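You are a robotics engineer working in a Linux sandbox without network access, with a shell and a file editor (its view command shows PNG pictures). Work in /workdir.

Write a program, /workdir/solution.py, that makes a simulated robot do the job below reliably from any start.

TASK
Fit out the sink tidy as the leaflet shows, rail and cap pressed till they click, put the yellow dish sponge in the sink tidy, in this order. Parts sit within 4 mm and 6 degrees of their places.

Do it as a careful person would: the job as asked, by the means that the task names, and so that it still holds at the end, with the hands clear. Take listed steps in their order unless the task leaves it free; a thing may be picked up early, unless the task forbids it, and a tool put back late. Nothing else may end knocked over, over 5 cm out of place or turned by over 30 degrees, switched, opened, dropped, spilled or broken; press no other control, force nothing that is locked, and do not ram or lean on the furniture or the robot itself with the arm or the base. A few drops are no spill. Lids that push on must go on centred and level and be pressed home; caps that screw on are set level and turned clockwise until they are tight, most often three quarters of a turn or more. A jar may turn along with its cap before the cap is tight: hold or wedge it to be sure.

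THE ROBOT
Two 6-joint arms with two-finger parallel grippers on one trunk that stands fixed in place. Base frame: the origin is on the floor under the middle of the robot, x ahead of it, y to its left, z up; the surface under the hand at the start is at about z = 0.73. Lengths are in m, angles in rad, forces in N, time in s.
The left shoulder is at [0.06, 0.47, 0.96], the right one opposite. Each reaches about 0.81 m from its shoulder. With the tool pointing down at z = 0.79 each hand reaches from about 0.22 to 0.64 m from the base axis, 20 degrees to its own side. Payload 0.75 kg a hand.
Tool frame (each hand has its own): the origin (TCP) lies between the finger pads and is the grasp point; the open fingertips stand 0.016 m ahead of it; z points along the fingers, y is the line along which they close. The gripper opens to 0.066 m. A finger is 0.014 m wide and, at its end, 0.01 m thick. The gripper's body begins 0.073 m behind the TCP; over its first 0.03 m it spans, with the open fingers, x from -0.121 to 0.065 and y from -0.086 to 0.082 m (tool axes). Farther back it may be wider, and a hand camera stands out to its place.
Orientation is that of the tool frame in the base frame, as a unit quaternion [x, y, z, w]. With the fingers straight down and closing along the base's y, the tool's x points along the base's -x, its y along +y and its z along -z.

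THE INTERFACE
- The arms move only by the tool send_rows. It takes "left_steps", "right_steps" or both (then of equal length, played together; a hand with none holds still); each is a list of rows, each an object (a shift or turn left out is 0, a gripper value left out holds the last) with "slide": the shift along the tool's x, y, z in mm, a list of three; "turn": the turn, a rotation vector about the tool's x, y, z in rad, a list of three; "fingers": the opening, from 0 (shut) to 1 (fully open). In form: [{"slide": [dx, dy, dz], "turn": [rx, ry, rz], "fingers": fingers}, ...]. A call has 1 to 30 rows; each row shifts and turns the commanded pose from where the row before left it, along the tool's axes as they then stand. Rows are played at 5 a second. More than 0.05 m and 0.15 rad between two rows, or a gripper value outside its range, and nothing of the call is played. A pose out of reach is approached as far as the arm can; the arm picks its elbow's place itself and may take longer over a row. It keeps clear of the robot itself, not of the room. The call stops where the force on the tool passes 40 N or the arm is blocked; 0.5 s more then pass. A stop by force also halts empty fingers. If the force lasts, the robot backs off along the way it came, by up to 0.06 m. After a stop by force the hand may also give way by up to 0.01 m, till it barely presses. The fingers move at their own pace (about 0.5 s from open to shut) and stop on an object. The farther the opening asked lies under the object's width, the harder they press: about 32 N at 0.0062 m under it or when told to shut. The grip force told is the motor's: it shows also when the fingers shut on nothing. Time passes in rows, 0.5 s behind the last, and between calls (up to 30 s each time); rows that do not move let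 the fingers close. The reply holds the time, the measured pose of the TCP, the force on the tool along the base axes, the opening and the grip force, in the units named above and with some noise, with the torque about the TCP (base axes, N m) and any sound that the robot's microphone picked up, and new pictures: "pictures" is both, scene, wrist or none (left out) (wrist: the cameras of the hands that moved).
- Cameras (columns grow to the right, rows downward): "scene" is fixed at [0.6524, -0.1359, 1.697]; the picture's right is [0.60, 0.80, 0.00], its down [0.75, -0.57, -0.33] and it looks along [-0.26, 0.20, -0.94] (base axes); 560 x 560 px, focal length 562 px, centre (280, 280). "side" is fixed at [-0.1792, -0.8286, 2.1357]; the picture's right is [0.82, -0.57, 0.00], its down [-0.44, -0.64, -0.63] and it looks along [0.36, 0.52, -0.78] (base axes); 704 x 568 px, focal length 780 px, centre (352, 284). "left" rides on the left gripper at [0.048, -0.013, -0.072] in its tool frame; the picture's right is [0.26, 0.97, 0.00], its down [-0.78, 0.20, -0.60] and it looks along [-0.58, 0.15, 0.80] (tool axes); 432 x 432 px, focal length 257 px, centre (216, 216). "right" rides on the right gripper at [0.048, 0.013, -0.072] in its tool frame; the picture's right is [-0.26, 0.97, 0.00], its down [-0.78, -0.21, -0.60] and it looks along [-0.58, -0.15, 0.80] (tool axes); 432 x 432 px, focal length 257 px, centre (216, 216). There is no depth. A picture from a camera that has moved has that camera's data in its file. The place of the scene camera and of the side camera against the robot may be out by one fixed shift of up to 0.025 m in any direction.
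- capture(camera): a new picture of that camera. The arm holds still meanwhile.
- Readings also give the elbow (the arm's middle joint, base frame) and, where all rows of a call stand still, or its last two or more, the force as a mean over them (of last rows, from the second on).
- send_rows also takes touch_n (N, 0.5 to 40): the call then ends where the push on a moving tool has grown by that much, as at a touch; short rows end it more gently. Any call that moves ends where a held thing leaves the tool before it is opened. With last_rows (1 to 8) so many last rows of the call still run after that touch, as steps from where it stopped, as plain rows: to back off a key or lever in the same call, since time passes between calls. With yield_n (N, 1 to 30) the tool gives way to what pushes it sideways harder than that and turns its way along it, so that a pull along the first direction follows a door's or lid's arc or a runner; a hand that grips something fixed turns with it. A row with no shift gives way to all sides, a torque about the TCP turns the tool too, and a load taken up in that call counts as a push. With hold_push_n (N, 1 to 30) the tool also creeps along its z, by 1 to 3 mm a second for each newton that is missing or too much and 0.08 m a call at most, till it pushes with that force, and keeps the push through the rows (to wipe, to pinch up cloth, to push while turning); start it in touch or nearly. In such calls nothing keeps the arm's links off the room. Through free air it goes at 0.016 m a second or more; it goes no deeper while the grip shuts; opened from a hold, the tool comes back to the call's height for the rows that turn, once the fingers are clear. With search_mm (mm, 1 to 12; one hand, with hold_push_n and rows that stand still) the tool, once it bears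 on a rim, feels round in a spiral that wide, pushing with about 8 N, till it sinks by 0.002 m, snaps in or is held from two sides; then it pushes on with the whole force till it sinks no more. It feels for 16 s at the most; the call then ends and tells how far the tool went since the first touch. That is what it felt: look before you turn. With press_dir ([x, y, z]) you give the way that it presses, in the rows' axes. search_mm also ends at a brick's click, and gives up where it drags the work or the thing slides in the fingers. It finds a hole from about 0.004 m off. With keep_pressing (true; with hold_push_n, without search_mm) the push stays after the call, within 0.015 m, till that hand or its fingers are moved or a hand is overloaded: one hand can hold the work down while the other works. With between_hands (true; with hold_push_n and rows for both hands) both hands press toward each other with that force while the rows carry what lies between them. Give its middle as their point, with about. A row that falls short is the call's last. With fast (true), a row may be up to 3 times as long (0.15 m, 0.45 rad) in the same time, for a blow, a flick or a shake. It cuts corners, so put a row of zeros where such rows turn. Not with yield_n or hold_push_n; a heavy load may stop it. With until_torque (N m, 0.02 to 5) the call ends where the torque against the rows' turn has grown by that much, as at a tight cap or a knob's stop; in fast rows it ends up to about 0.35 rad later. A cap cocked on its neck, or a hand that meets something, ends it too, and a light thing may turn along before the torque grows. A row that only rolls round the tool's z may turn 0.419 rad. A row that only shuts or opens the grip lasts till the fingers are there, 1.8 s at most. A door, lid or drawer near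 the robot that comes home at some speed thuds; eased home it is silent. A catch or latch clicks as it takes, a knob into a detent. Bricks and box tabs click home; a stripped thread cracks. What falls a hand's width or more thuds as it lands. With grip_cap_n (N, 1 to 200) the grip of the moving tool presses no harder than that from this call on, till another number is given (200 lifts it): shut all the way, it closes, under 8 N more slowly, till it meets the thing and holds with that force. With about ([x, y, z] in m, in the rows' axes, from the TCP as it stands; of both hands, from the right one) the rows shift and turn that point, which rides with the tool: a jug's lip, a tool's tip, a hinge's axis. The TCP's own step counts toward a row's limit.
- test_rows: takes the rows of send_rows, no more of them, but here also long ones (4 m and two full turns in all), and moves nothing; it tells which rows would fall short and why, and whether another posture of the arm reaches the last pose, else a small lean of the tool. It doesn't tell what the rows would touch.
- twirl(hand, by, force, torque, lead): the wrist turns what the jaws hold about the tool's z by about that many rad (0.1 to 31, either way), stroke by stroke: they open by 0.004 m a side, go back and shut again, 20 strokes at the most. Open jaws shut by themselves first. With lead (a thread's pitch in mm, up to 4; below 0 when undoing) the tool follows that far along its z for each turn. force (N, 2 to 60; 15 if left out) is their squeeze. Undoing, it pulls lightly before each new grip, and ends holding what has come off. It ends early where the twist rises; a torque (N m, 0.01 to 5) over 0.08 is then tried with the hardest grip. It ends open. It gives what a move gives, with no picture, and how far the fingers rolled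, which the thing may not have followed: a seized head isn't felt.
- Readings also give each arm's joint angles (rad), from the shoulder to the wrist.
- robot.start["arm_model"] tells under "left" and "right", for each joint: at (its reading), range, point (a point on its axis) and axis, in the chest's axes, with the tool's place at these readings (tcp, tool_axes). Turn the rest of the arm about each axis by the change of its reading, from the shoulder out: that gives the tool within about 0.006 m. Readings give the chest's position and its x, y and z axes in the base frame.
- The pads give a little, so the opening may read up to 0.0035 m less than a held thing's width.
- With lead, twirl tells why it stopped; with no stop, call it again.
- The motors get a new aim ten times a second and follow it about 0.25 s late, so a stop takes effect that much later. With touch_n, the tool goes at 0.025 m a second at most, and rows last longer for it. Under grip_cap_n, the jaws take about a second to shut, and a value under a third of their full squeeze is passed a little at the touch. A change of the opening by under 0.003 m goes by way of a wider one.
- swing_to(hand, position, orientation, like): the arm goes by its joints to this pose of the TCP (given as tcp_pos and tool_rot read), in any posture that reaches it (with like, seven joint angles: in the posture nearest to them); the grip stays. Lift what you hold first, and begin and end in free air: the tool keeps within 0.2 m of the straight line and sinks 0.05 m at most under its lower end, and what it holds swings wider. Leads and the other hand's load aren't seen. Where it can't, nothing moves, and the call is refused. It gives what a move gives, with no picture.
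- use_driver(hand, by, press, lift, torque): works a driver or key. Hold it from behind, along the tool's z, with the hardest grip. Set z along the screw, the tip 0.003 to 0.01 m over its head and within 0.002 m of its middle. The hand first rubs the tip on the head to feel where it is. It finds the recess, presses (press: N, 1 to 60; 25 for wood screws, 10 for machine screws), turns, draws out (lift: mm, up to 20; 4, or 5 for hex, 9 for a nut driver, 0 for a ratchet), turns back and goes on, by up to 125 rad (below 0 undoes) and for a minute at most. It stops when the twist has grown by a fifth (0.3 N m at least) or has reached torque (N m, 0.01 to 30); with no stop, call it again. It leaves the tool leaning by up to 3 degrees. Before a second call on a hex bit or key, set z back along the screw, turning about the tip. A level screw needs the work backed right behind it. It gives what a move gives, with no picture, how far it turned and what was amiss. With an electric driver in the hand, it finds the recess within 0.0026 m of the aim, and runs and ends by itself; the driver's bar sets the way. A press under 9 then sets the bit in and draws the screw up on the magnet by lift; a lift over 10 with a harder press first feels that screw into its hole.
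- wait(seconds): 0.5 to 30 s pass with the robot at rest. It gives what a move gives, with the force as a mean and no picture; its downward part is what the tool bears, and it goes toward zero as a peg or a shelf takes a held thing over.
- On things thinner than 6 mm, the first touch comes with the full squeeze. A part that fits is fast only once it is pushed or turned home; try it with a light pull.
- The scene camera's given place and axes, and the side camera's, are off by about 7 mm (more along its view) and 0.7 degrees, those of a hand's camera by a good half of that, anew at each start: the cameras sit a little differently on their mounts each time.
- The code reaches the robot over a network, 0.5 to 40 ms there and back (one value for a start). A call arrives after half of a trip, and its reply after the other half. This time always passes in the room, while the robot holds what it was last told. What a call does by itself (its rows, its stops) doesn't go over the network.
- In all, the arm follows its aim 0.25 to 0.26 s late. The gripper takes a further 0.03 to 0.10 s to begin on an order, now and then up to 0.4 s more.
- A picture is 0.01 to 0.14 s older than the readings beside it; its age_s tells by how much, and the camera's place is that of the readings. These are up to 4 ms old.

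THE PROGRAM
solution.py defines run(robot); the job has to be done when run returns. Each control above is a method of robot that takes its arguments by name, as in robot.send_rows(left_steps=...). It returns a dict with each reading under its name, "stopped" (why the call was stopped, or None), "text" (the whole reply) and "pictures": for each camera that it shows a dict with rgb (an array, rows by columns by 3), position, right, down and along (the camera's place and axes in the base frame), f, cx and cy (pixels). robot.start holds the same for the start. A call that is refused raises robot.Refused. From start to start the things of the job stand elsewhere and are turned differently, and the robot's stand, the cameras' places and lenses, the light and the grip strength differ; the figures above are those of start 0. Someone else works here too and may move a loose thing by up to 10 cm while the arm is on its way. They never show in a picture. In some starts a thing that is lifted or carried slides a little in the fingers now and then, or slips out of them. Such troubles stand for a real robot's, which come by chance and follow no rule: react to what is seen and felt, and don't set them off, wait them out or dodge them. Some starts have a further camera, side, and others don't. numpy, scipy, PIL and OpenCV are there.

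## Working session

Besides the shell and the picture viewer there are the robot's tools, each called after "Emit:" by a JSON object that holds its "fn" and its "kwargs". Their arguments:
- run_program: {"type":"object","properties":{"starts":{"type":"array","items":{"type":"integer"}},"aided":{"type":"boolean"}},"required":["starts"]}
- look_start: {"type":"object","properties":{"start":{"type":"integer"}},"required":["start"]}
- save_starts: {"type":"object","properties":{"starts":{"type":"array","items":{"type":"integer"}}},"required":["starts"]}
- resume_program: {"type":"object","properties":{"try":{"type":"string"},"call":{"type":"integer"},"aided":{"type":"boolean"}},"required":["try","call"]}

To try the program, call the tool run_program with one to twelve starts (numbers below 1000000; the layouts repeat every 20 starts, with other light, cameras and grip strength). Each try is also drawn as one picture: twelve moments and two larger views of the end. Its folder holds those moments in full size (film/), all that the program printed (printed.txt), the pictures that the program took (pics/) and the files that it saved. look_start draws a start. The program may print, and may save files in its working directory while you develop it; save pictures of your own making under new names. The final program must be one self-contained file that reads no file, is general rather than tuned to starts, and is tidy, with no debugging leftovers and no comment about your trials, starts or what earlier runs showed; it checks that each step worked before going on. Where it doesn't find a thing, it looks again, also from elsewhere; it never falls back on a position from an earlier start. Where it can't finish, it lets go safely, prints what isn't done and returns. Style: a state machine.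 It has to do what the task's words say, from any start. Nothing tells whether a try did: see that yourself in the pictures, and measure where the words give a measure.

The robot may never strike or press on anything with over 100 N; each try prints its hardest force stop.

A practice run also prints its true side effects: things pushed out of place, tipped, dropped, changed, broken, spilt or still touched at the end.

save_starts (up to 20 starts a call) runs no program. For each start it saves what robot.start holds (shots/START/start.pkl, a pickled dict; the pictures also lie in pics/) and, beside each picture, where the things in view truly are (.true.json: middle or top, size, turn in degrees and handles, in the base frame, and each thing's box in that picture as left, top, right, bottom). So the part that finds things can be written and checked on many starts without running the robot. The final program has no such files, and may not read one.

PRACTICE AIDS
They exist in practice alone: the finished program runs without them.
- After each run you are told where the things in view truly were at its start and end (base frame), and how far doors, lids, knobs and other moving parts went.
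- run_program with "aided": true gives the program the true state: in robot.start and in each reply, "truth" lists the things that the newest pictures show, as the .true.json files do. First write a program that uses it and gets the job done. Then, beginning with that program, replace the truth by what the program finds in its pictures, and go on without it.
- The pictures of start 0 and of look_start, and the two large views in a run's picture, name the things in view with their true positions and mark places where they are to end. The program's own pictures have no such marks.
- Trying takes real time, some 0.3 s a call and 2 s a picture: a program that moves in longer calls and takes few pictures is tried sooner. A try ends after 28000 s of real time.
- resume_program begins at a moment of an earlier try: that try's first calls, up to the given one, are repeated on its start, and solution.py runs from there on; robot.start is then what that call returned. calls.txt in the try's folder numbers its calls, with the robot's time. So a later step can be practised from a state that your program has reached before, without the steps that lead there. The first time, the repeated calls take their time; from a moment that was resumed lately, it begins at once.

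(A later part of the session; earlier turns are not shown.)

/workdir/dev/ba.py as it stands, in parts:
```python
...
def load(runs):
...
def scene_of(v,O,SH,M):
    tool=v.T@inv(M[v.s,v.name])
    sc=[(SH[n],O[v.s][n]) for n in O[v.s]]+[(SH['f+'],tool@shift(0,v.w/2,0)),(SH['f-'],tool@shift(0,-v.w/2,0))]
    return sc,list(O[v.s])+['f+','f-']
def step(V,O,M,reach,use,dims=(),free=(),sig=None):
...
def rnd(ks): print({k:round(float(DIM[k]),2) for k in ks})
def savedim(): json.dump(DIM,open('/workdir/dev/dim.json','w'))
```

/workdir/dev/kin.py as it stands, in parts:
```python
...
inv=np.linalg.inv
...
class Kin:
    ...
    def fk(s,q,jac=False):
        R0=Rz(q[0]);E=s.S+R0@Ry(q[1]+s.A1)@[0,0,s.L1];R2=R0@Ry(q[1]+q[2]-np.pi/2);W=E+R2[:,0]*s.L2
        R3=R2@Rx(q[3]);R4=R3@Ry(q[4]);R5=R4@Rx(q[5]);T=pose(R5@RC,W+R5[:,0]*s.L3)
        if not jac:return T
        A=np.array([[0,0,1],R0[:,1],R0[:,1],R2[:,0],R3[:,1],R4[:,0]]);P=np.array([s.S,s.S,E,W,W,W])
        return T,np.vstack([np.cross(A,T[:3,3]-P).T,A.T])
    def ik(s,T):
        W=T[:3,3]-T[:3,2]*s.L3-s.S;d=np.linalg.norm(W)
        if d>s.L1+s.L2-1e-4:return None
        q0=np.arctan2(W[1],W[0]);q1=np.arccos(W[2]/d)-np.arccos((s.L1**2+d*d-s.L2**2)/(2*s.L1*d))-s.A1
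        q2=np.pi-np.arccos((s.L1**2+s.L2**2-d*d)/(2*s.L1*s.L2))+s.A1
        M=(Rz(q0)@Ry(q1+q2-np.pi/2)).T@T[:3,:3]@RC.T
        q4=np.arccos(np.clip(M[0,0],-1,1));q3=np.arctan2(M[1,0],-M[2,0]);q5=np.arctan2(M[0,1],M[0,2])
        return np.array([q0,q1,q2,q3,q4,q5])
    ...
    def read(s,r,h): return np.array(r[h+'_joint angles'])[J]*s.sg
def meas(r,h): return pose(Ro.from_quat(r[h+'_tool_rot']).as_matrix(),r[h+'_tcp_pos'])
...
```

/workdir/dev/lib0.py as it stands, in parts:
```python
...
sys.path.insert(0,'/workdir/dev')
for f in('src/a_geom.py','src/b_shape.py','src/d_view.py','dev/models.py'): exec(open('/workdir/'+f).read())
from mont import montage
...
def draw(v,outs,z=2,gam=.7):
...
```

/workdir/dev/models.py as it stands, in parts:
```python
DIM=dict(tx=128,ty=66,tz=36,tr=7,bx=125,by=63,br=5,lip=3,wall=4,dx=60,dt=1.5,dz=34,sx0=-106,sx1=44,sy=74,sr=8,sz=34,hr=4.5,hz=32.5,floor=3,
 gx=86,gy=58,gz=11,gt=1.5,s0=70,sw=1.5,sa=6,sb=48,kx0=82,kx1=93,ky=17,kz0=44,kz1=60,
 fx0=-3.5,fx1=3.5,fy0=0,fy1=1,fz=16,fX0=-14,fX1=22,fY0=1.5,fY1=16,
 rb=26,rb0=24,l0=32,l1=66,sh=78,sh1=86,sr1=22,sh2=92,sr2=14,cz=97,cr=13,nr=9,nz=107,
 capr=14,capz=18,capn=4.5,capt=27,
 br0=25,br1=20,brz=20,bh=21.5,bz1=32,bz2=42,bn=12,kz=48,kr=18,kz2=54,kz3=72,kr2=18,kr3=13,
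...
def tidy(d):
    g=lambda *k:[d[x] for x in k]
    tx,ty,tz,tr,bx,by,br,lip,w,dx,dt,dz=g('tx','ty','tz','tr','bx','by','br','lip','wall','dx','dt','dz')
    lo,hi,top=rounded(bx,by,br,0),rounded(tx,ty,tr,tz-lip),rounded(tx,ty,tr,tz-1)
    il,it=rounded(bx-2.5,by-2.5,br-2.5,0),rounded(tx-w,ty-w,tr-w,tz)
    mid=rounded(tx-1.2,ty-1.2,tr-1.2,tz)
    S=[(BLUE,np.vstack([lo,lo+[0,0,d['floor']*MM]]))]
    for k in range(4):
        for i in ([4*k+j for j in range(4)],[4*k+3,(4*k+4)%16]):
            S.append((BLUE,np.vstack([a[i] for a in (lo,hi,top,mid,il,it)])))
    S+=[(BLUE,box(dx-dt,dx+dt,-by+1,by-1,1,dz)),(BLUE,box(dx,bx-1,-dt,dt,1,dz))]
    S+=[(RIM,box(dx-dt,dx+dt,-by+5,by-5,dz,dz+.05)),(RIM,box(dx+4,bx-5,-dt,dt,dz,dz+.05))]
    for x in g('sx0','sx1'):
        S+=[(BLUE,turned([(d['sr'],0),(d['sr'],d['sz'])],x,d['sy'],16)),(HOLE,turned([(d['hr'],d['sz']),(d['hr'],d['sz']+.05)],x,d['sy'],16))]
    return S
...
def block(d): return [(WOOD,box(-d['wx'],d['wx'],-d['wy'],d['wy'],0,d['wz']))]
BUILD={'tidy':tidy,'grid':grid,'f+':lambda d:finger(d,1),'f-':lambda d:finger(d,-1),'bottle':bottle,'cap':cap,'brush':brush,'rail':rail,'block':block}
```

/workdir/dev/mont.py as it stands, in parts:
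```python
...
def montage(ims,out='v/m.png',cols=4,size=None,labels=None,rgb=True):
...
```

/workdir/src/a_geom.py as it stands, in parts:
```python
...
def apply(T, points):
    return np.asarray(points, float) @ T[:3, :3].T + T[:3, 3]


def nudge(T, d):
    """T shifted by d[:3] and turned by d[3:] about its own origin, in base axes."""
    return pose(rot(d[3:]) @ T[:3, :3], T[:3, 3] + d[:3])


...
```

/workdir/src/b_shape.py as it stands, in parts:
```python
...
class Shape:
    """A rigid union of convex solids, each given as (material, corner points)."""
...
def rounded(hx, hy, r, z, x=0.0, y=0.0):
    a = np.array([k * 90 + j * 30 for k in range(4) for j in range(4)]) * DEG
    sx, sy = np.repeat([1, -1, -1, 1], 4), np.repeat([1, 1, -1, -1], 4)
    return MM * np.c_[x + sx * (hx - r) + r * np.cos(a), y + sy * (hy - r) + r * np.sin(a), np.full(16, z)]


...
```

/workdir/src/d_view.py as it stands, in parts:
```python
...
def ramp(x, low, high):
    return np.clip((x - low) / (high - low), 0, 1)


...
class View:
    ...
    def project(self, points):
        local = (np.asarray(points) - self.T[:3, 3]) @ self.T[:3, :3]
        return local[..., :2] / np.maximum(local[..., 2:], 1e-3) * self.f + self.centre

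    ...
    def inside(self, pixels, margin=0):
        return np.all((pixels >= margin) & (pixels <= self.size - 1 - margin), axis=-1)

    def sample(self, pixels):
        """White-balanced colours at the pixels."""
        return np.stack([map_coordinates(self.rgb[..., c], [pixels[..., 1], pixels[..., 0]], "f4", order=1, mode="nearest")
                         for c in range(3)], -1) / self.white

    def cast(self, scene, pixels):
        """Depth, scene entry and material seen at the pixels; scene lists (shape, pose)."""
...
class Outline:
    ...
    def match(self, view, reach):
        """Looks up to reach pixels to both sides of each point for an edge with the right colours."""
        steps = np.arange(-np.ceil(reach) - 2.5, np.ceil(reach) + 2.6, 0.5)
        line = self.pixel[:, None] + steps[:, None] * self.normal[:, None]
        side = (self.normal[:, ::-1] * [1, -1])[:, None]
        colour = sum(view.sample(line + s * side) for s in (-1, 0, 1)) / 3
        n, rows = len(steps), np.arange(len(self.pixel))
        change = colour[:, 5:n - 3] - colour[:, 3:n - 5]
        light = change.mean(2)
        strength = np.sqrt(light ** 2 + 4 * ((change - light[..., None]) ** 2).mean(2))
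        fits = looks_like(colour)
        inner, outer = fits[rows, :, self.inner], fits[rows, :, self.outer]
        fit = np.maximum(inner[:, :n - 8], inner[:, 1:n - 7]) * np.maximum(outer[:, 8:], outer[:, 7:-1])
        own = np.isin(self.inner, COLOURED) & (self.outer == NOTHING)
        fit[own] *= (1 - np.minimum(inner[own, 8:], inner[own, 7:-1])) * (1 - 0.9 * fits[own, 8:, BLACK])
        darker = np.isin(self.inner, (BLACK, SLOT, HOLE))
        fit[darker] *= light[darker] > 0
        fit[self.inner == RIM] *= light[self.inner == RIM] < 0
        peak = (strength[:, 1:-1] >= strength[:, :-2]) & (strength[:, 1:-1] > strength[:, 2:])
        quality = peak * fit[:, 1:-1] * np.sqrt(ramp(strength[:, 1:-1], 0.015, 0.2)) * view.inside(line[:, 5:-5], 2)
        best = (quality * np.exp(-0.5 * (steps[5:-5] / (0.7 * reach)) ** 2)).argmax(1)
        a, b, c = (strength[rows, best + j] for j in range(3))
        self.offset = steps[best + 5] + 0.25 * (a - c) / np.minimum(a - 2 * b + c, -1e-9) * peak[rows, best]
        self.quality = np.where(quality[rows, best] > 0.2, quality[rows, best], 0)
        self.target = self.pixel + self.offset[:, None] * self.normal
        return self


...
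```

```bash
cd /workdir; cat > dev/ba3.py <<'E'
from ba import *
V,O,M=pickle.load(open('/workdir/dev/st.pkl','rb'))
T=['tx','ty','tr','bx','by','br','dx','dt','dz','sx0','sx1','sy','sr','sz','hr','tz']
B=['rb','rb0','l0','l1','sh','sh1','sr1','sh2','sr2','cz','cr','nr','nz','capr','capz','capn','capt','br0','br1','brz','bh','bz1','bz2','bn','kz','kr','kz2','kz3','kr2','kr3','rl','rr','rz','sl','slr','bend','wx','wy','wz']
names=['tidy','bottle','block','cap','brush','rail']
for r in (8,6,5,4,3,3): step(V,O,M,r,names,T+B,names)
rnd(T);rnd(B);savedim()
pickle.dump((V,O,M),open('/workdir/dev/st.pkl','wb'))
W={(v.path[-18:-8],v.i):v for v in V}
montage([draw(v,v.outs,1.5) for v in [V[5],V[20]]+[W['06_start13',i] for i in (10,13,17,25)]],cols=3)
E
time ./py dev/ba3.py
```

```text
8 {'tidy': '31568 0.87 0.92', 'brush': '2025 0.97 0.99', 'rail': '5226 0.95 1.01', 'block': '5754 0.98 0.30', 'bottle': '2904 0.86 1.32', 'cap': '724 0.97 0.82'}
6 {'tidy': '31726 0.87 0.41', 'brush': '2053 0.98 0.43', 'rail': '5333 0.98 0.51', 'block': '5814 0.98 0.10', 'bottle': '2889 0.87 0.27', 'cap': '668 0.97 0.19'}
5 {'tidy': '31604 0.87 0.34', 'brush': '2058 0.98 0.26', 'rail': '5289 0.98 0.45', 'block': '5775 0.99 0.08', 'bottle': '2910 0.88 0.23', 'cap': '676 0.98 0.15'}
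4 {'tidy': '30806 0.90 0.33', 'brush': '2053 0.98 0.23', 'rail': '5308 0.98 0.39', 'block': '5776 0.99 0.07', 'bottle': '2905 0.87 0.22', 'cap': '677 0.97 0.14'}
3 {'tidy': '32017 0.86 0.30', 'brush': '2019 0.98 0.23', 'rail': '5318 0.98 0.34', 'block': '5757 0.99 0.07', 'bottle': '2883 0.87 0.21', 'cap': '688 0.98 0.14'}
3 {'tidy': '31876 0.86 0.28', 'brush': '2015 0.98 0.22', 'rail': '5307 0.98 0.29', 'block': '5765 0.99 0.07', 'bottle': '2858 0.87 0.22', 'cap': '684 0.98 0.15'}
{'tx': 127.94, 'ty': 65.67, 'tr': 4.88, 'bx': 124.84, 'by': 62.07, 'br': -0.01, 'dx': 64.07, 'dt': 1.84, 'dz': 34.22, 'sx0': -106.25, 'sx1': 44.07, 'sy': 73.61, 'sr': 8.97, 'sz': 34.33, 'hr': 4.27, 'tz': 35.07}
{'rb': 25.72, 'rb0': 23.54, 'l0': 37.22, 'l1': 71.63, 'sh': 78.14, 'sh1': 83.51, 'sr1': 23.78, 'sh2': 92.83, 'sr2': 14.36, 'cz': 96.93, 'cr': 13.76, 'nr': 9.21, 'nz': 106.3, 'capr': 13.61, 'capz': 17.6, 'capn': 4.55, 'capt': 26.41, 'br0': 24.58, 'br1': 20.77, 'brz': 23.68, 'bh': 22.77, 'bz1': 35.8, 'bz2': 43.45, 'bn': 12.38, 'kz': 48.77, 'kr': 18.74, 'kz2': 56.58, 'kz3': 72.07, 'kr2': 18.57, 'kr3': 11.59, 'rl': 75.05, 'rr': 3.65, 'rz': 114.6, 'sl': 44.78, 'slr': 7.18, 'bend': 16.28, 'wx': 94.55, 'wy': 24.78, 'wz': 39.29}
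real	0m40.758s
user	0m38.297s
sys	0m0.778s
```

View /workdir/v/m.png

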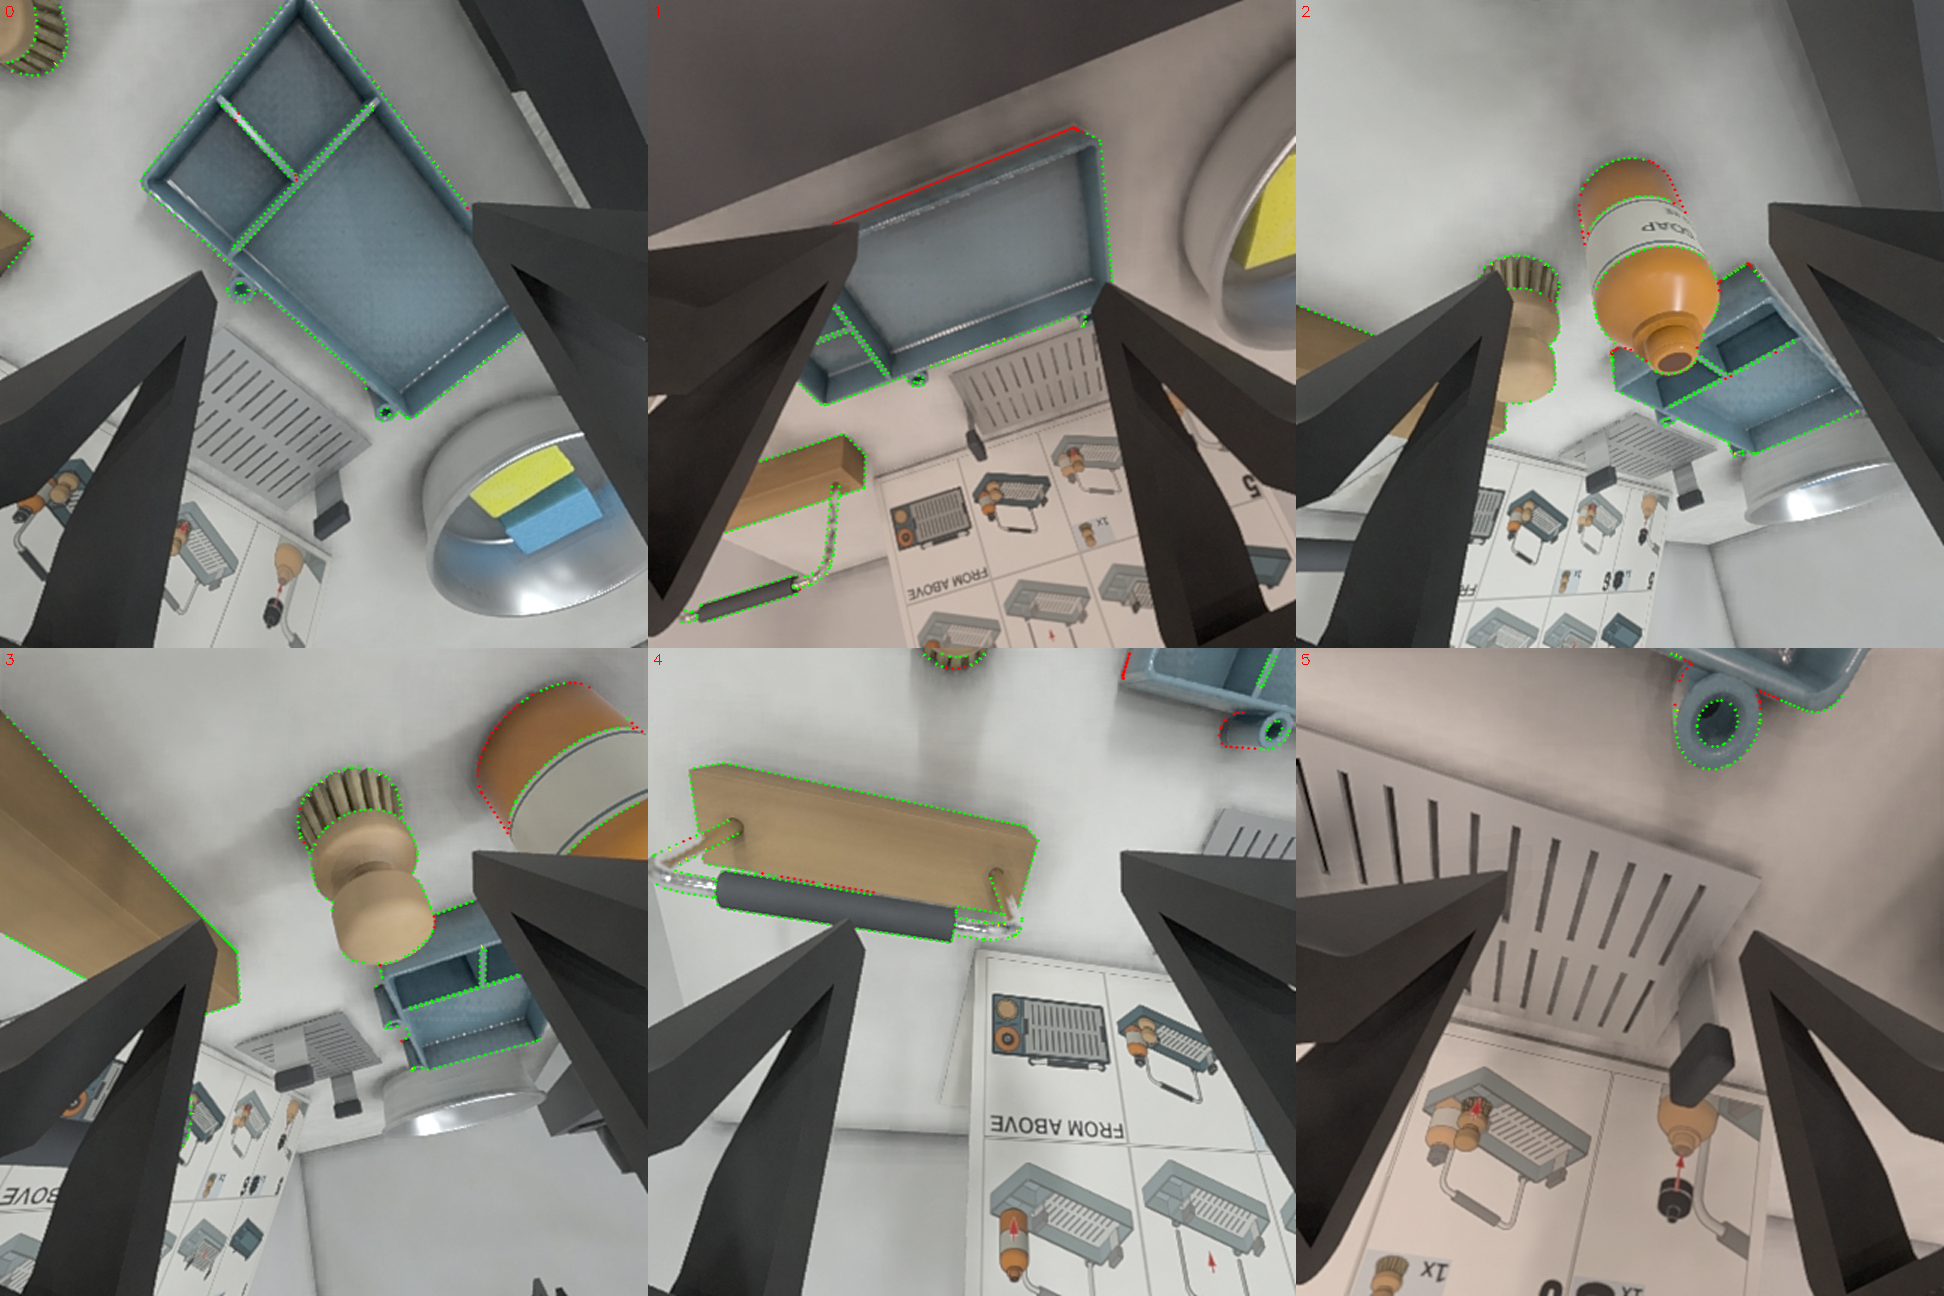

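```bash
cd /workdir; python3 - <<'E'
s=open('src/d_view.py').read()
s=s.replace("* (1 - 0.9 * fits[own, 8:, BLACK])","* ramp(colour[own, 8:, 1], 0.2, 0.33)")
open('src/d_view.py','w').write(s)
s=open('dev/models.py').read()
s=s.replace("S=[(BLUE,np.vstack([lo,lo+[0,0,d['floor']*MM]]))]","S=[(BLUE,box(-bx+2,bx-2,-by+2,by-2,1.5,d['floor']))]").replace("rounded(bx,by,br,0)","rounded(bx,by,br,d['bz'])").replace("rounded(bx-2.5,by-2.5,br-2.5,0)","rounded(bx-2.5,by-2.5,br-2.5,1.5)").replace("DIM=dict(","DIM=dict(bz=0.5,")
open('dev/models.py','w').write(s)
import json;d=json.load(open('dev/dim.json'));d['br']=4;json.dump(d,open('dev/dim.json','w'))
E
cat > dev/ba4.py <<'E'
from ba import *
V,O,M=pickle.load(open('/workdir/dev/st.pkl','rb'))
T=['tx','ty','tr','bx','by','bz','dx','dt','dz','sx0','sx1','sy','sr','sz','hr','tz']
names=['tidy','bottle','block','cap','brush','rail']
for r in (4,3,3,2): step(V,O,M,r,names,T,names)
rnd(T);savedim()
pickle.dump((V,O,M),open('/workdir/dev/st.pkl','wb'))
ims=[]
x,y=np.meshgrid(np.arange(-100,100,1/3),np.arange(-66,66,1/3))
C=[]
for v in V:
    if v.n<200: continue
    sc,nm=scene_of(v,O,{n:Shape(BUILD[n](DIM)) for n in BUILD} if not C else SH,M);SH={n:s for n,(s,_) in zip(nm,sc)}
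    px=v.project(apply(O[v.s]['grid'],np.c_[x[::20,::20].ravel(),y[::20,::20].ravel(),0*x[::20,::20].ravel()]*MM))
    C.append(((v.inside(px)&(v.cast(sc,px)[1]<7)).mean()/norm(v.T[:3,3]-O[v.s]['grid'][:3,3])**.3,v))
C.sort(key=lambda c:-c[0])
for _,v in C[:6]:
    im=np.uint8(np.clip(v.sample(v.project(apply(O[v.s]['grid'],np.stack([x,y,0*x+8],-1)*MM)))*200,0,255))
    for k in range(-100,100,10): cv2.line(im,((k+100)*3,0),((k+100)*3,8 if k else 400),(255,0,0));cv2.line(im,(0,(k+66)*3),(8 if k else 600,(k+66)*3),(255,0,0))
    ims.append(im);print(v.s,apply(inv(O[v.s]['grid']),v.T[:3,3]))
montage(ims,cols=3)
E
time ./py dev/ba4.py
```

```text
4 {'tidy': '29440 0.92 0.27', 'brush': '2018 0.99 0.24', 'rail': '5310 0.98 0.28', 'block': '5742 0.99 0.07', 'bottle': '2892 0.90 0.20', 'cap': '669 0.99 0.14'}
3 {'tidy': '29440 0.91 0.28', 'brush': '2022 0.99 0.23', 'rail': '5318 0.98 0.27', 'block': '5763 0.99 0.07', 'bottle': '2885 0.90 0.20', 'cap': '669 0.99 0.14'}
3 {'tidy': '29466 0.91 0.26', 'brush': '2024 0.99 0.23', 'rail': '5295 0.98 0.27', 'block': '5736 0.99 0.07', 'bottle': '2877 0.90 0.20', 'cap': '669 0.99 0.14'}
2 {'tidy': '29493 0.91 0.25', 'brush': '2022 0.99 0.23', 'rail': '5324 0.97 0.26', 'block': '5759 0.99 0.07', 'bottle': '2877 0.90 0.19', 'cap': '669 0.99 0.14'}
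{'tx': 128.0, 'ty': 65.74, 'tr': 5.01, 'bx': 124.78, 'by': 62.2, 'bz': -0.1, 'dx': 64.09, 'dt': 1.84, 'dz': 34.21, 'sx0': -106.27, 'sx1': 44.07, 'sy': 73.57, 'sr': 8.98, 'sz': 34.35, 'hr': 4.24, 'tz': 35.08}
13 [ 0.18 -0.14  0.17]
6 [-0.01 -0.2   0.2 ]
0 [ 0.1  -0.19  0.22]
2 [ 0.06 -0.18  0.24]
0 [-0.03 -0.23  0.26]
0 [ 0.06 -0.22  0.27]
real	0m24.278s
user	0m22.704s
sys	0m0.599s
```

View /workdir/v/m.png

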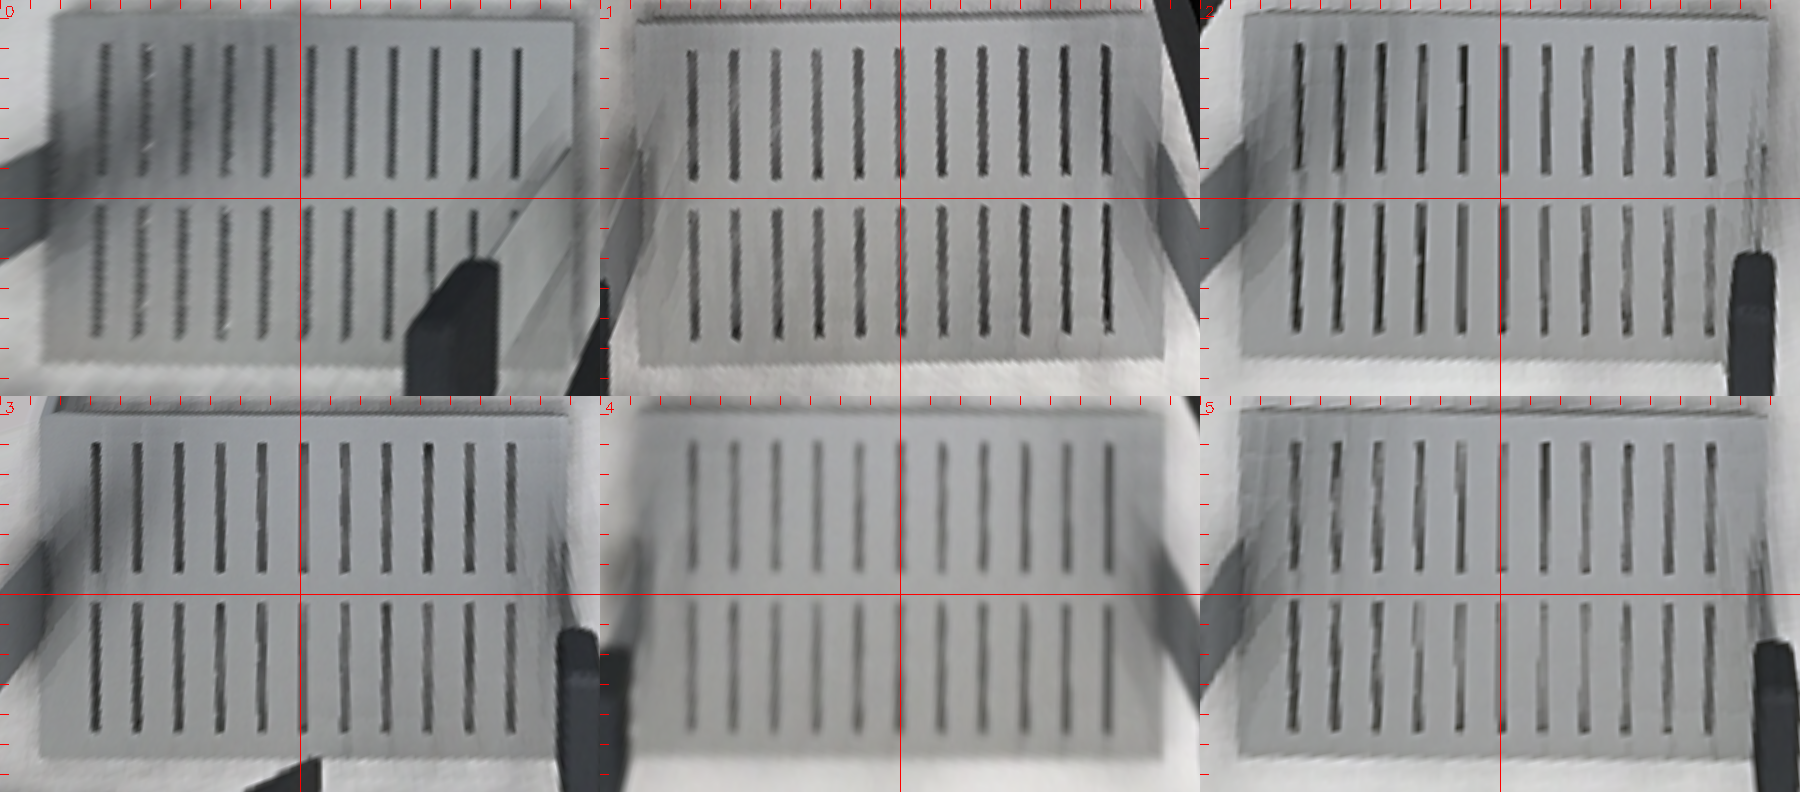

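```bash
cd /workdir; cat > dev/ba5.py <<'E'
from ba import *
V,O,M=pickle.load(open('/workdir/dev/st.pkl','rb'))
DIM.update(gz=5.5,gx=87,s0=69,sa=5,sb=48,kx0=81,kx1=93)
G=['gx','gy','gz','s0','sw','sa','sb','kx0','kx1','ky','kz0','kz1']
names=['tidy','bottle','block','cap','brush','rail','grid']
for r in (4,4,3,3,2,2): step(V,O,M,r,names,G,names)
rnd(G);savedim()
pickle.dump((V,O,M),open('/workdir/dev/st.pkl','wb'))
E
time ./py dev/ba5.py; cat > dev/err.py <<'E'
from ba import *
np.set_printoptions(precision=1)
V,O,M=pickle.load(open('/workdir/dev/st.pkl','rb'))
for s,h in [(13,'right'),(13,'left'),(0,'right')]:
    print(s,h);k=Kin(h)
    for v in [v for v in V if v.s==s and v.name==h and v.n>300][::2]:
        rd=v.given@inv(v.mount0);tr=v.T@inv(M[s,h]);q=k.ik(rd);e=gap(rd,tr)
        Jm=k.fk(q,True)[1];R=rz(q[0])
        print(v.path[-18:-16],np.round(q/DEG),'radial/tang/z',e[:3]@R*1e3,e[3:]@R/DEG,'dq',np.linalg.solve(Jm,e)/DEG)
E
./py dev/err.py
```

```text
4 {'tidy': '29478 0.92 0.25', 'grid': '40689 0.98 0.55', 'brush': '2022 0.99 0.24', 'rail': '5304 0.98 0.28', 'block': '5735 0.99 0.07', 'bottle': '2892 0.90 0.20', 'cap': '671 0.99 0.13'}
4 {'tidy': '29570 0.92 0.28', 'grid': '41317 0.98 0.16', 'brush': '2020 0.99 0.24', 'rail': '5315 0.98 0.28', 'block': '5772 0.99 0.07', 'bottle': '2879 0.90 0.20', 'cap': '675 0.99 0.14'}
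3 {'tidy': '29570 0.91 0.28', 'grid': '41383 0.98 0.14', 'brush': '2021 0.99 0.24', 'rail': '5292 0.98 0.27', 'block': '5734 0.99 0.07', 'bottle': '2876 0.90 0.20', 'cap': '676 0.99 0.15'}
3 {'tidy': '29530 0.91 0.28', 'grid': '41448 0.98 0.13', 'brush': '2022 0.99 0.24', 'rail': '5324 0.98 0.27', 'block': '5770 0.99 0.07', 'bottle': '2888 0.90 0.19', 'cap': '678 0.99 0.15'}
2 {'tidy': '29563 0.90 0.26', 'grid': '41491 0.97 0.13', 'brush': '2024 0.99 0.23', 'rail': '5290 0.97 0.26', 'block': '5740 0.99 0.07', 'bottle': '2888 0.90 0.19', 'cap': '677 0.99 0.15'}
2 {'tidy': '29528 0.90 0.24', 'grid': '41485 0.97 0.13', 'brush': '2025 0.99 0.23', 'rail': '5336 0.97 0.26', 'block': '5762 0.99 0.07', 'bottle': '2886 0.90 0.19', 'cap': '677 0.99 0.14'}
{'gx': 89.08, 'gy': 57.52, 'gz': 4.77, 's0': 70.01, 'sw': 1.51, 'sa': 5.2, 'sb': 48.88, 'kx0': 81.26, 'kx1': 92.84, 'ky': 17.98, 'kz0': 41.78, 'kz1': 59.09}
13 right
05 [37. 14. 83. -0. 84. 37.] radial/tang/z [-2.7 -0.7  1.5] [ 5.3  0.3 -4.3] dq [-2.6 -0.4  0.2  5.3  0.4  1.1]
05 [ 57.  41.  54.   3.  95. -24.] radial/tang/z [-4.  -2.1  5.4] [ 5.   0.8 -4.2] dq [-2.3 -0.7  0.5  5.3  0.9  1.4]
05 [58. 35. 65.  2. 90. -8.] radial/tang/z [-4.8 -0.1  4.6] [ 4.7  0.5 -4.6] dq [-2.1 -1.   1.   5.1  0.4  1.7]
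05 [ 68.  11. 110.   1.  43.  40.] radial/tang/z [-6.9 -3.6  1.7] [ 5.   0.1 -6. ] dq [-2.2 -1.3  1.4  5.5 -0.1  1.1]
05 [ 77.  22.  97. -23.  52.  54.] radial/tang/z [-11.9  -3.   -2.4] [ 4.6 -0.6 -5.9] dq [-1.9 -1.4  1.8  4.8 -0.4  2. ]
05 [56. 34. 69. 14. 82. 85.] radial/tang/z [-2.5 -2.2  8.2] [ 4.7  0.8 -4.6] dq [-2.2 -1.   1.   5.   0.4  1.4]
05 [ 59.  28.  78.   9.  65. 109.] radial/tang/z [-3.8 -3.9  5.4] [ 5.2  0.6 -5. ] dq [-2.2 -1.   1.   5.1  0.5  1.4]
05 [ 69.   9. 113.  -1.  34. 126.] radial/tang/z [-7.3 -7.   2.2] [ 5.1  0.2 -6. ] dq [-2.3 -1.3  1.3  5.6  0.3  0.9]
06 [ 25. -16. 152.  14.  40. -76.] radial/tang/z [0.9 0.3 2.4] [ 4.1  0.8 -7.1] dq [-3.9 -0.1  0.   5.8  1.1 -0.9]
06 [ 43. -12. 134.   7.  50. -32.] radial/tang/z [-2.5  0.4  1.4] [ 4.9  0.6 -6.2] dq [-3.1 -0.5  0.4  5.8  0.6  0. ]
06 [ 40.  -7. 143.  15.  34. -43.] radial/tang/z [-0.9 -2.5  1.7] [ 4.4  0.7 -7. ] dq [-3.2 -0.3  0.4  6.4  0.7 -0.7]
06 [ 22.  12. 124.  29.  41. -90.] radial/tang/z [ 3.4 -4.4  5. ] [ 4.3  1.4 -6.9] dq [-2.8 -0.  -0.2  5.4  1.6  0.7]
06 [ 29.  26.  77.   0.  80. -62.] radial/tang/z [-2.  -0.8  1.3] [ 5.1  0.7 -4.9] dq [-2.4  0.1 -0.3  5.4  1.   1.3]
06 [ 46.  42.  67.   7.  54. -19.] radial/tang/z [7.5 0.9 2.9] [ 4.7 -0.4 -2.5] dq [-1.3  1.1 -2.2  5.   0.8 -0.3]
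13 left
05 [-52.  16.  71.   0.  93. -52.] radial/tang/z [0.4 1.4 2.1] [-3.1 -0.7  1.9] dq [ 1.6 -0.4  0.2 -3.1 -0.5 -0.4]
05 [ -72.   34.   66.    6.   75. -127.] radial/tang/z [-1.  -1.7  2.3] [-2.6 -1.3  2.6] dq [ 0.7 -1.1  1.4 -2.5 -1.4 -1.5]
05 [-58.  49.  44.  -8.  98. -48.] radial/tang/z [ 0.1 -1.4  3.1] [-2.6 -0.7  2.3] dq [ 0.9 -1.2  1.9 -2.8 -1.5 -1.2]
05 [-64.  44.  58.  -2.  89. -43.] radial/tang/z [ 0.1 -3.6  1.8] [-2.2 -1.   2.7] dq [ 0.6 -1.1  1.5 -2.6 -1.5 -1.5]
05 [-52.  53.  40. -15. 105. -12.] radial/tang/z [ 1.1 -0.5  4.4] [-2.6 -0.2  2.3] dq [ 1.  -0.6  0.8 -3.  -0.6 -1.1]
05 [-48.  28.  80. -16.  79.  20.] radial/tang/z [ 1.6 -1.5  4.5] [-2.4 -0.3  3. ] dq [ 0.9 -0.5  0.5 -2.7 -0.5 -1.2]
05 [-63.  33.  68.  -2.  77.  52.] radial/tang/z [ 0.  -2.1  4.4] [-2.8 -0.5  2.6] dq [ 0.8 -0.6  0.3 -2.9 -0.3 -1.2]
05 [-51.   6. 115. -14.  41.  71.] radial/tang/z [-0.5 -0.5  3.5] [-2.8 -0.5  3.4] dq [ 0.8 -0.8  0.8 -3.  -0.6 -0.9]
06 [-49.  40.  82.   9.  53. -54.] radial/tang/z [-0.6 -0.8  0.7] [-2.3 -1.1  3.3] dq [ 0.7 -0.6  0.9 -2.4 -1.3 -1.5]
06 [-50.  34.  96.   0.  41.  -0.] radial/tang/z [-0.3 -0.6  1.2] [-2.3 -1.   3.6] dq [ 0.7 -0.6  1.  -2.8 -1.4 -1.2]
0 right
00 [53. 23. 69.  0. 90. 53.] radial/tang/z [-0.4  0.3 -3.5] [ 0.8 -0.1 -3.3] dq [-0.3 -0.1  0.9  0.8 -0.8  2.9]
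00 [ 58.  26.  95. -10.  36. -51.] radial/tang/z [-4.2 -1.  -3. ] [ 1.9 -0.7 -3.5] dq [-0.3 -0.5  1.6  0.4 -1.4  3.5]
00 [43. 45. 59. 21. 76. 14.] radial/tang/z [-0.3 -1.8 -1.1] [ 0.7  0.8 -3.6] dq [-0.4 -0.4  1.2  0.8 -1.   2.9]
00 [ 69.  33.  85. -31.  54.  29.] radial/tang/z [-4.8  0.3 -5. ] [ 1.3 -1.2 -3. ] dq [-0.2 -0.3  1.4  0.5 -1.   3.5]
00 [ 69.  35.  75. -20.  58.  43.] radial/tang/z [-3.6  0.1 -4.5] [ 1.4 -0.8 -3.2] dq [-0.2 -0.3  1.3  0.7 -0.9  3.2]
00 [ 50.  36.  68.  14.  62. 105.] radial/tang/z [-1.7 -2.3 -1.7] [ 1.6  0.6 -3.5] dq [-0.5 -0.4  1.2  1.  -0.8  2.7]
00 [ 62.  22.  93.   4.  41. 116.] radial/tang/z [-3.7 -2.6 -2.8] [ 2.   0.  -3.5] dq [-0.5 -0.5  1.4  1.  -1.1  2.7]
00 [ 72.  43.  63. -18.  65. 129.] radial/tang/z [-3.6 -1.  -4.8] [ 1.3 -0.7 -3.1] dq [-0.4 -0.4  1.6  0.7 -1.1  3. ]
real	0m50.612s
user	0m49.138s
sys	0m0.392s
```

```bash
cd /workdir; cat > dev/err2.py <<'E'
from ba import *
np.set_printoptions(precision=1)
V,O,M=pickle.load(open('/workdir/dev/st.pkl','rb'))
def skew(p): return np.array([[0,-p[2],p[1]],[p[2],0,-p[0]],[-p[1],p[0],0]])
def feats(k,rd,kind):
    q=k.ik(rd);Jm=k.fk(q,True)[1];F=[Jm*.03]
    if 'b' in kind: F+=[np.vstack([np.eye(3),np.zeros((3,3))])*.003, np.vstack([-skew(rd[:3,3]-[.4,0,.75]),np.eye(3)])*.005]
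    if 't' in kind: R=rd[:3,:3];Z=np.zeros((3,3));F+=[np.block([[R*.002,Z],[Z,R*.005]])]
    if 'g' in kind:
        t4=Jm[2,4];t2=Jm[2,2];t1=Jm[2,1]
        F+=[np.c_[Jm[:,1]*(t1+.5),Jm[:,2]*(t2+.3),Jm[:,4]*t4,Jm[:,3]*Jm[2,3]]*.05]
    if 's' in kind: F+=[Jm*(q-np.array([q[0]/abs(q[0]),.6,1.2,0,1.3,0]))*.005]
    return np.hstack(F)
W=np.r_[[1/.0005]*3,[1/.002]*3]
for s,h in [(13,'right'),(13,'left'),(0,'right'),(0,'left'),(6,'right'),(6,'left'),(2,'right')]:
    k=Kin(h);U=[v for v in V if v.s==s and v.name==h and v.n>450 and abs(k.ik(v.given@inv(v.mount0))[3])<.9]
    E=np.array([gap(v.given@inv(v.mount0),v.T@inv(M[s,h])) for v in U]);print(s,h,len(U))
    for kind in ('','b','bt','btg','btgs'):
        F=np.array([feats(k,v.given@inv(v.mount0),kind) for v in U]);res=[]
        def fit(m):
            A=(F[m]*W[:,None]).reshape(-1,F.shape[2]);return np.linalg.solve(A.T@A+np.eye(F.shape[2]),A.T@(E[m]*W).ravel())
        for i in range(len(U)): res.append(E[i]-F[i]@fit(np.arange(len(U))!=i))
        x=fit(np.ones(len(U),bool))
        print('   %5s'%kind,np.sqrt(np.mean(np.square(res),0))*1e3,x[:6]*.03/DEG if kind in('','bt') else '',x[6:] if kind in('btg',) else '')
E
./py dev/err2.py
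```

```text
13 right 20
         [2.4 1.3 0.7 4.8 6.  3. ] [-2.1 -0.9  0.8  5.1  0.5  1.5] 
       b [1.  0.5 0.7 1.6 3.  1.5]  
      bt [0.6 0.5 0.5 1.2 2.3 1.5] [-1.6 -0.   0.2  4.9  0.7  2.3] 
     btg [0.6 0.5 0.5 1.4 2.  1.3]  [ 0.8 -0.8  0.1  1.6 -0.1  0.9  0.   0.2 -1.8 -0.5 -0.3  0.2  0.1 -0.3  1.   0.2]
    btgs [0.6 0.5 0.5 1.4 1.9 1.3]  
13 left 15
         [0.9 0.9 1.  3.3 4.7 2.4] [ 0.8 -0.7  0.7 -2.7 -0.8 -1.3] 
       b [0.9 0.5 0.8 2.7 4.9 1.1]  
      bt [0.8 0.3 0.8 2.1 3.9 1.3] [ 0.7 -0.2 -0.3 -2.3 -0.4 -1.4] 
     btg [0.8 0.4 0.7 2.2 4.1 1.3]  [-0.8  0.7 -1.2  0.   0.9  0.3 -0.1 -0.2 -1.3  1.  -0.5 -0.1  0.2  0.4  0.5  0. ]
    btgs [0.8 0.3 0.6 2.2 4.  1.2]  
0 right 15
         [0.8 0.7 0.7 1.8 3.  1.6] [-0.4 -0.4  1.4  0.9 -1.1  2.8] 
       b [0.8 0.6 0.3 1.5 2.5 0.7]  
      bt [0.3 0.4 0.3 0.9 1.7 0.7] [-0.4  0.2  0.8  1.3 -0.9  2.8] 
     btg [0.4 0.4 0.4 0.8 1.6 0.8]  [ 0.2 -0.7  0.2 -0.1 -1.5  0.5 -0.3  0.3 -0.9  0.5 -0.   0.3  0.2 -0.1  0.3  0.3]
    btgs [0.4 0.4 0.4 0.9 1.6 0.8]  
0 left 13
         [1.  1.  1.5 3.7 4.  1.7] [ 1.4  0.2 -0.2 -2.6  1.2  0.8] 
       b [1.1 0.7 1.4 3.9 3.8 1.4]  
      bt [1.  0.8 1.3 4.  4.  1.5] [ 1.2  0.1  0.4 -2.9  1.   0.4] 
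     btg [1.  0.8 1.4 4.  4.1 1.6]  [ 1.5 -0.1 -0.4  0.3 -1.2 -1.  -0.  -0.3 -1.4  0.5 -0.1  0.  -0.2  0.2  0.4  0.2]
    btgs [1.  0.9 1.3 4.  4.2 2.1]  
6 right 12
         [0.7 1.5 1.1 2.1 1.4 2.5] [-0.2 -0.8  1.   1.7 -1.8  1. ] 
       b [0.4 0.3 0.4 0.7 1.6 0.8]  
      bt [0.5 0.3 0.4 0.8 1.7 0.8] [-0.3 -0.2 -0.3  1.2 -1.3  0.7] 
     btg [0.5 0.3 0.4 0.8 1.7 0.9]  [-1.6  0.  -0.1  1.1  1.2 -1.3 -0.  -0.1 -0.2 -0.1  0.   0.1 -0.1  0.   0.1 -0.5]
    btgs [0.5 0.3 0.4 0.9 1.8 0.9]  
6 left 13
         [0.7 0.8 0.9 2.4 3.2 2.3] [-1.6  0.2  0.4  3.7 -1.7  0.7] 
       b [0.6 0.5 0.5 1.7 2.  1.1]  
      bt [0.6 0.5 0.5 1.7 1.3 0.9] [-1.3  0.5 -0.1  3.4 -1.4  1. ] 
     btg [0.6 0.5 0.6 1.7 1.3 0.9]  [-0.3  0.  -0.3  0.7 -1.3  0.1  0.2 -0.2 -0.3  0.4 -0.   0.1 -0.1  0.3  0.   0. ]
    btgs [0.6 0.5 0.5 1.7 1.4 1. ]  
2 right 21
         [0.6 0.8 1.  2.5 2.1 1.4] [ 0.7  0.7 -0.8 -2.3  0.7  2.9] 
       b [0.6 0.9 0.9 2.3 2.  1.6]  
      bt [0.6 0.9 0.9 1.9 1.8 1.7] [ 0.7  0.3 -0.6 -2.4  0.7  2.9] 
     btg [0.6 0.9 0.9 1.9 1.9 1.8]  [ 0.   0.4 -0.8  0.   0.5 -0.1  0.  -0.2 -0.2  0.3 -0.2  0.3 -0.   0.3  0.6 -0.3]
    btgs [0.6 0.9 0.9 2.  1.9 1.7]  
```

```bash
cd /workdir
cat > dev/stiff.py <<'E'
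from kin import *
np.set_printoptions(precision=2)
for s in (13,0,6):
  L=pickle.load(open(f'runs/005_start{s}/log.pkl','rb'))
  for h in('right','left'):
    k=Kin(h);E=[];T=[];G=[]
    for tag,r,c,hh in L:
        if hh!=h or tag not in('small','cal'):continue
        q=k.ik(meas(r,h));qc=k.ik(c[h]);Jm=k.fk(q,True)[1]
        E.append(q-qc);T.append(Jm.T@np.r_[r[h+'_wrist_force'],r[h+'_torque']]);G.append(Jm[2])
    E,T,G=map(np.array,(E,T,G));out=[]
    for j in range(6):
        X=np.c_[T[:,j],np.ones(len(E))];w=np.linalg.lstsq(X,E[:,j],rcond=None)[0];out.append('K %.0f sag %.1f sd %.1f T%.2f|'%(1/w[0],w[1]*1e3,np.std(X@w-E[:,j])*1e3,T[:,j].std()))
    print(s,h,*out)
E
./py dev/stiff.py; cat dev/dim.json | python3 -c "import json,sys;print({k:round(v,1) for k,v in json.load(sys.stdin).items()})"
```

```text
13 right K 332 sag 1.7 sd 5.4 T0.61| K -198 sag 21.2 sd 12.8 T1.02| K 298 sag 8.9 sd 6.4 T2.90| K 286 sag -0.7 sd 5.7 T0.18| K -784 sag 0.0 sd 5.4 T2.24| K 18 sag 1.3 sd 5.5 T0.08|
13 left K 414 sag 0.4 sd 4.6 T0.52| K -122 sag 20.9 sd 9.6 T1.00| K 330 sag 11.3 sd 6.3 T3.05| K -434 sag -0.1 sd 4.3 T0.17| K -1147 sag -0.3 sd 5.1 T2.25| K 18 sag 1.5 sd 4.3 T0.10|
0 right K 326 sag 0.6 sd 4.4 T0.71| K -352 sag 23.5 sd 12.8 T1.10| K 300 sag 9.0 sd 7.2 T2.78| K -202 sag -1.7 sd 5.4 T0.22| K -967 sag 2.3 sd 6.1 T2.14| K 15 sag 1.5 sd 4.7 T0.09|
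0 left K 3104 sag -0.0 sd 4.0 T0.50| K -376 sag 19.3 sd 12.8 T0.84| K 282 sag 9.6 sd 5.3 T2.55| K 2220 sag 0.1 sd 4.9 T0.18| K -762 sag 0.8 sd 4.8 T1.90| K 17 sag 0.2 sd 4.4 T0.08|
6 right K 397 sag -1.3 sd 4.8 T0.65| K -144 sag 23.0 sd 10.3 T1.01| K 284 sag 12.1 sd 6.8 T3.11| K 731 sag -1.0 sd 5.3 T0.22| K -866 sag -0.3 sd 5.6 T2.21| K 21 sag -1.5 sd 4.7 T0.09|
6 left K 1617 sag -0.3 sd 5.1 T0.81| K -150 sag 27.0 sd 10.7 T1.42| K 340 sag 10.2 sd 10.2 T3.43| K 869 sag 1.1 sd 4.7 T0.21| K -1375 sag -0.6 sd 6.4 T2.88| K 20 sag -2.0 sd 4.2 T0.09|
{'bz': -0.1, 'tx': 128.0, 'ty': 65.7, 'tz': 35.1, 'tr': 5.0, 'bx': 124.8, 'by': 62.2, 'br': 4, 'lip': 3, 'wall': 4, 'dx': 64.1, 'dt': 1.8, 'dz': 34.2, 'sx0': -106.3, 'sx1': 44.1, 'sy': 73.6, 'sr': 9.0, 'sz': 34.3, 'hr': 4.2, 'hz': 32.5, 'floor': 3, 'gx': 89.1, 'gy': 57.5, 'gz': 4.8, 'gt': 1.5, 's0': 70.0, 'sw': 1.5, 'sa': 5.2, 'sb': 48.9, 'kx0': 81.3, 'kx1': 92.8, 'ky': 18.0, 'kz0': 41.8, 'kz1': 59.1, 'fx0': -1.1, 'fx1': 8.8, 'fy0': -0.1, 'fy1': 1.6, 'fz': 15.6, 'fX0': -15.3, 'fX1': 17.0, 'fY0': 3.7, 'fY1': 19.0, 'rb': 25.7, 'rb0': 23.5, 'l0': 37.2, 'l1': 71.6, 'sh': 78.1, 'sh1': 83.5, 'sr1': 23.8, 'sh2': 92.8, 'sr2': 14.4, 'cz': 96.9, 'cr': 13.8, 'nr': 9.2, 'nz': 106.3, 'capr': 13.6, 'capz': 17.6, 'capn': 4.5, 'capt': 26.4, 'br0': 24.6, 'br1': 20.8, 'brz': 23.7, 'bh': 22.8, 'bz1': 35.8, 'bz2': 43.4, 'bn': 12.4, 'kz': 48.8, 'kr': 18.7, 'kz2': 56.6, 'kz3': 72.1, 'kr2': 18.6, 'kr3': 11.6, 'rl': 75.0, 'rr': 3.7, 'rz': 114.6, 'sl': 44.8, 'slr': 7.2, 'bend': 16.3, 'wx': 94.5, 'wy': 24.8, 'wz': 39.3}
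```

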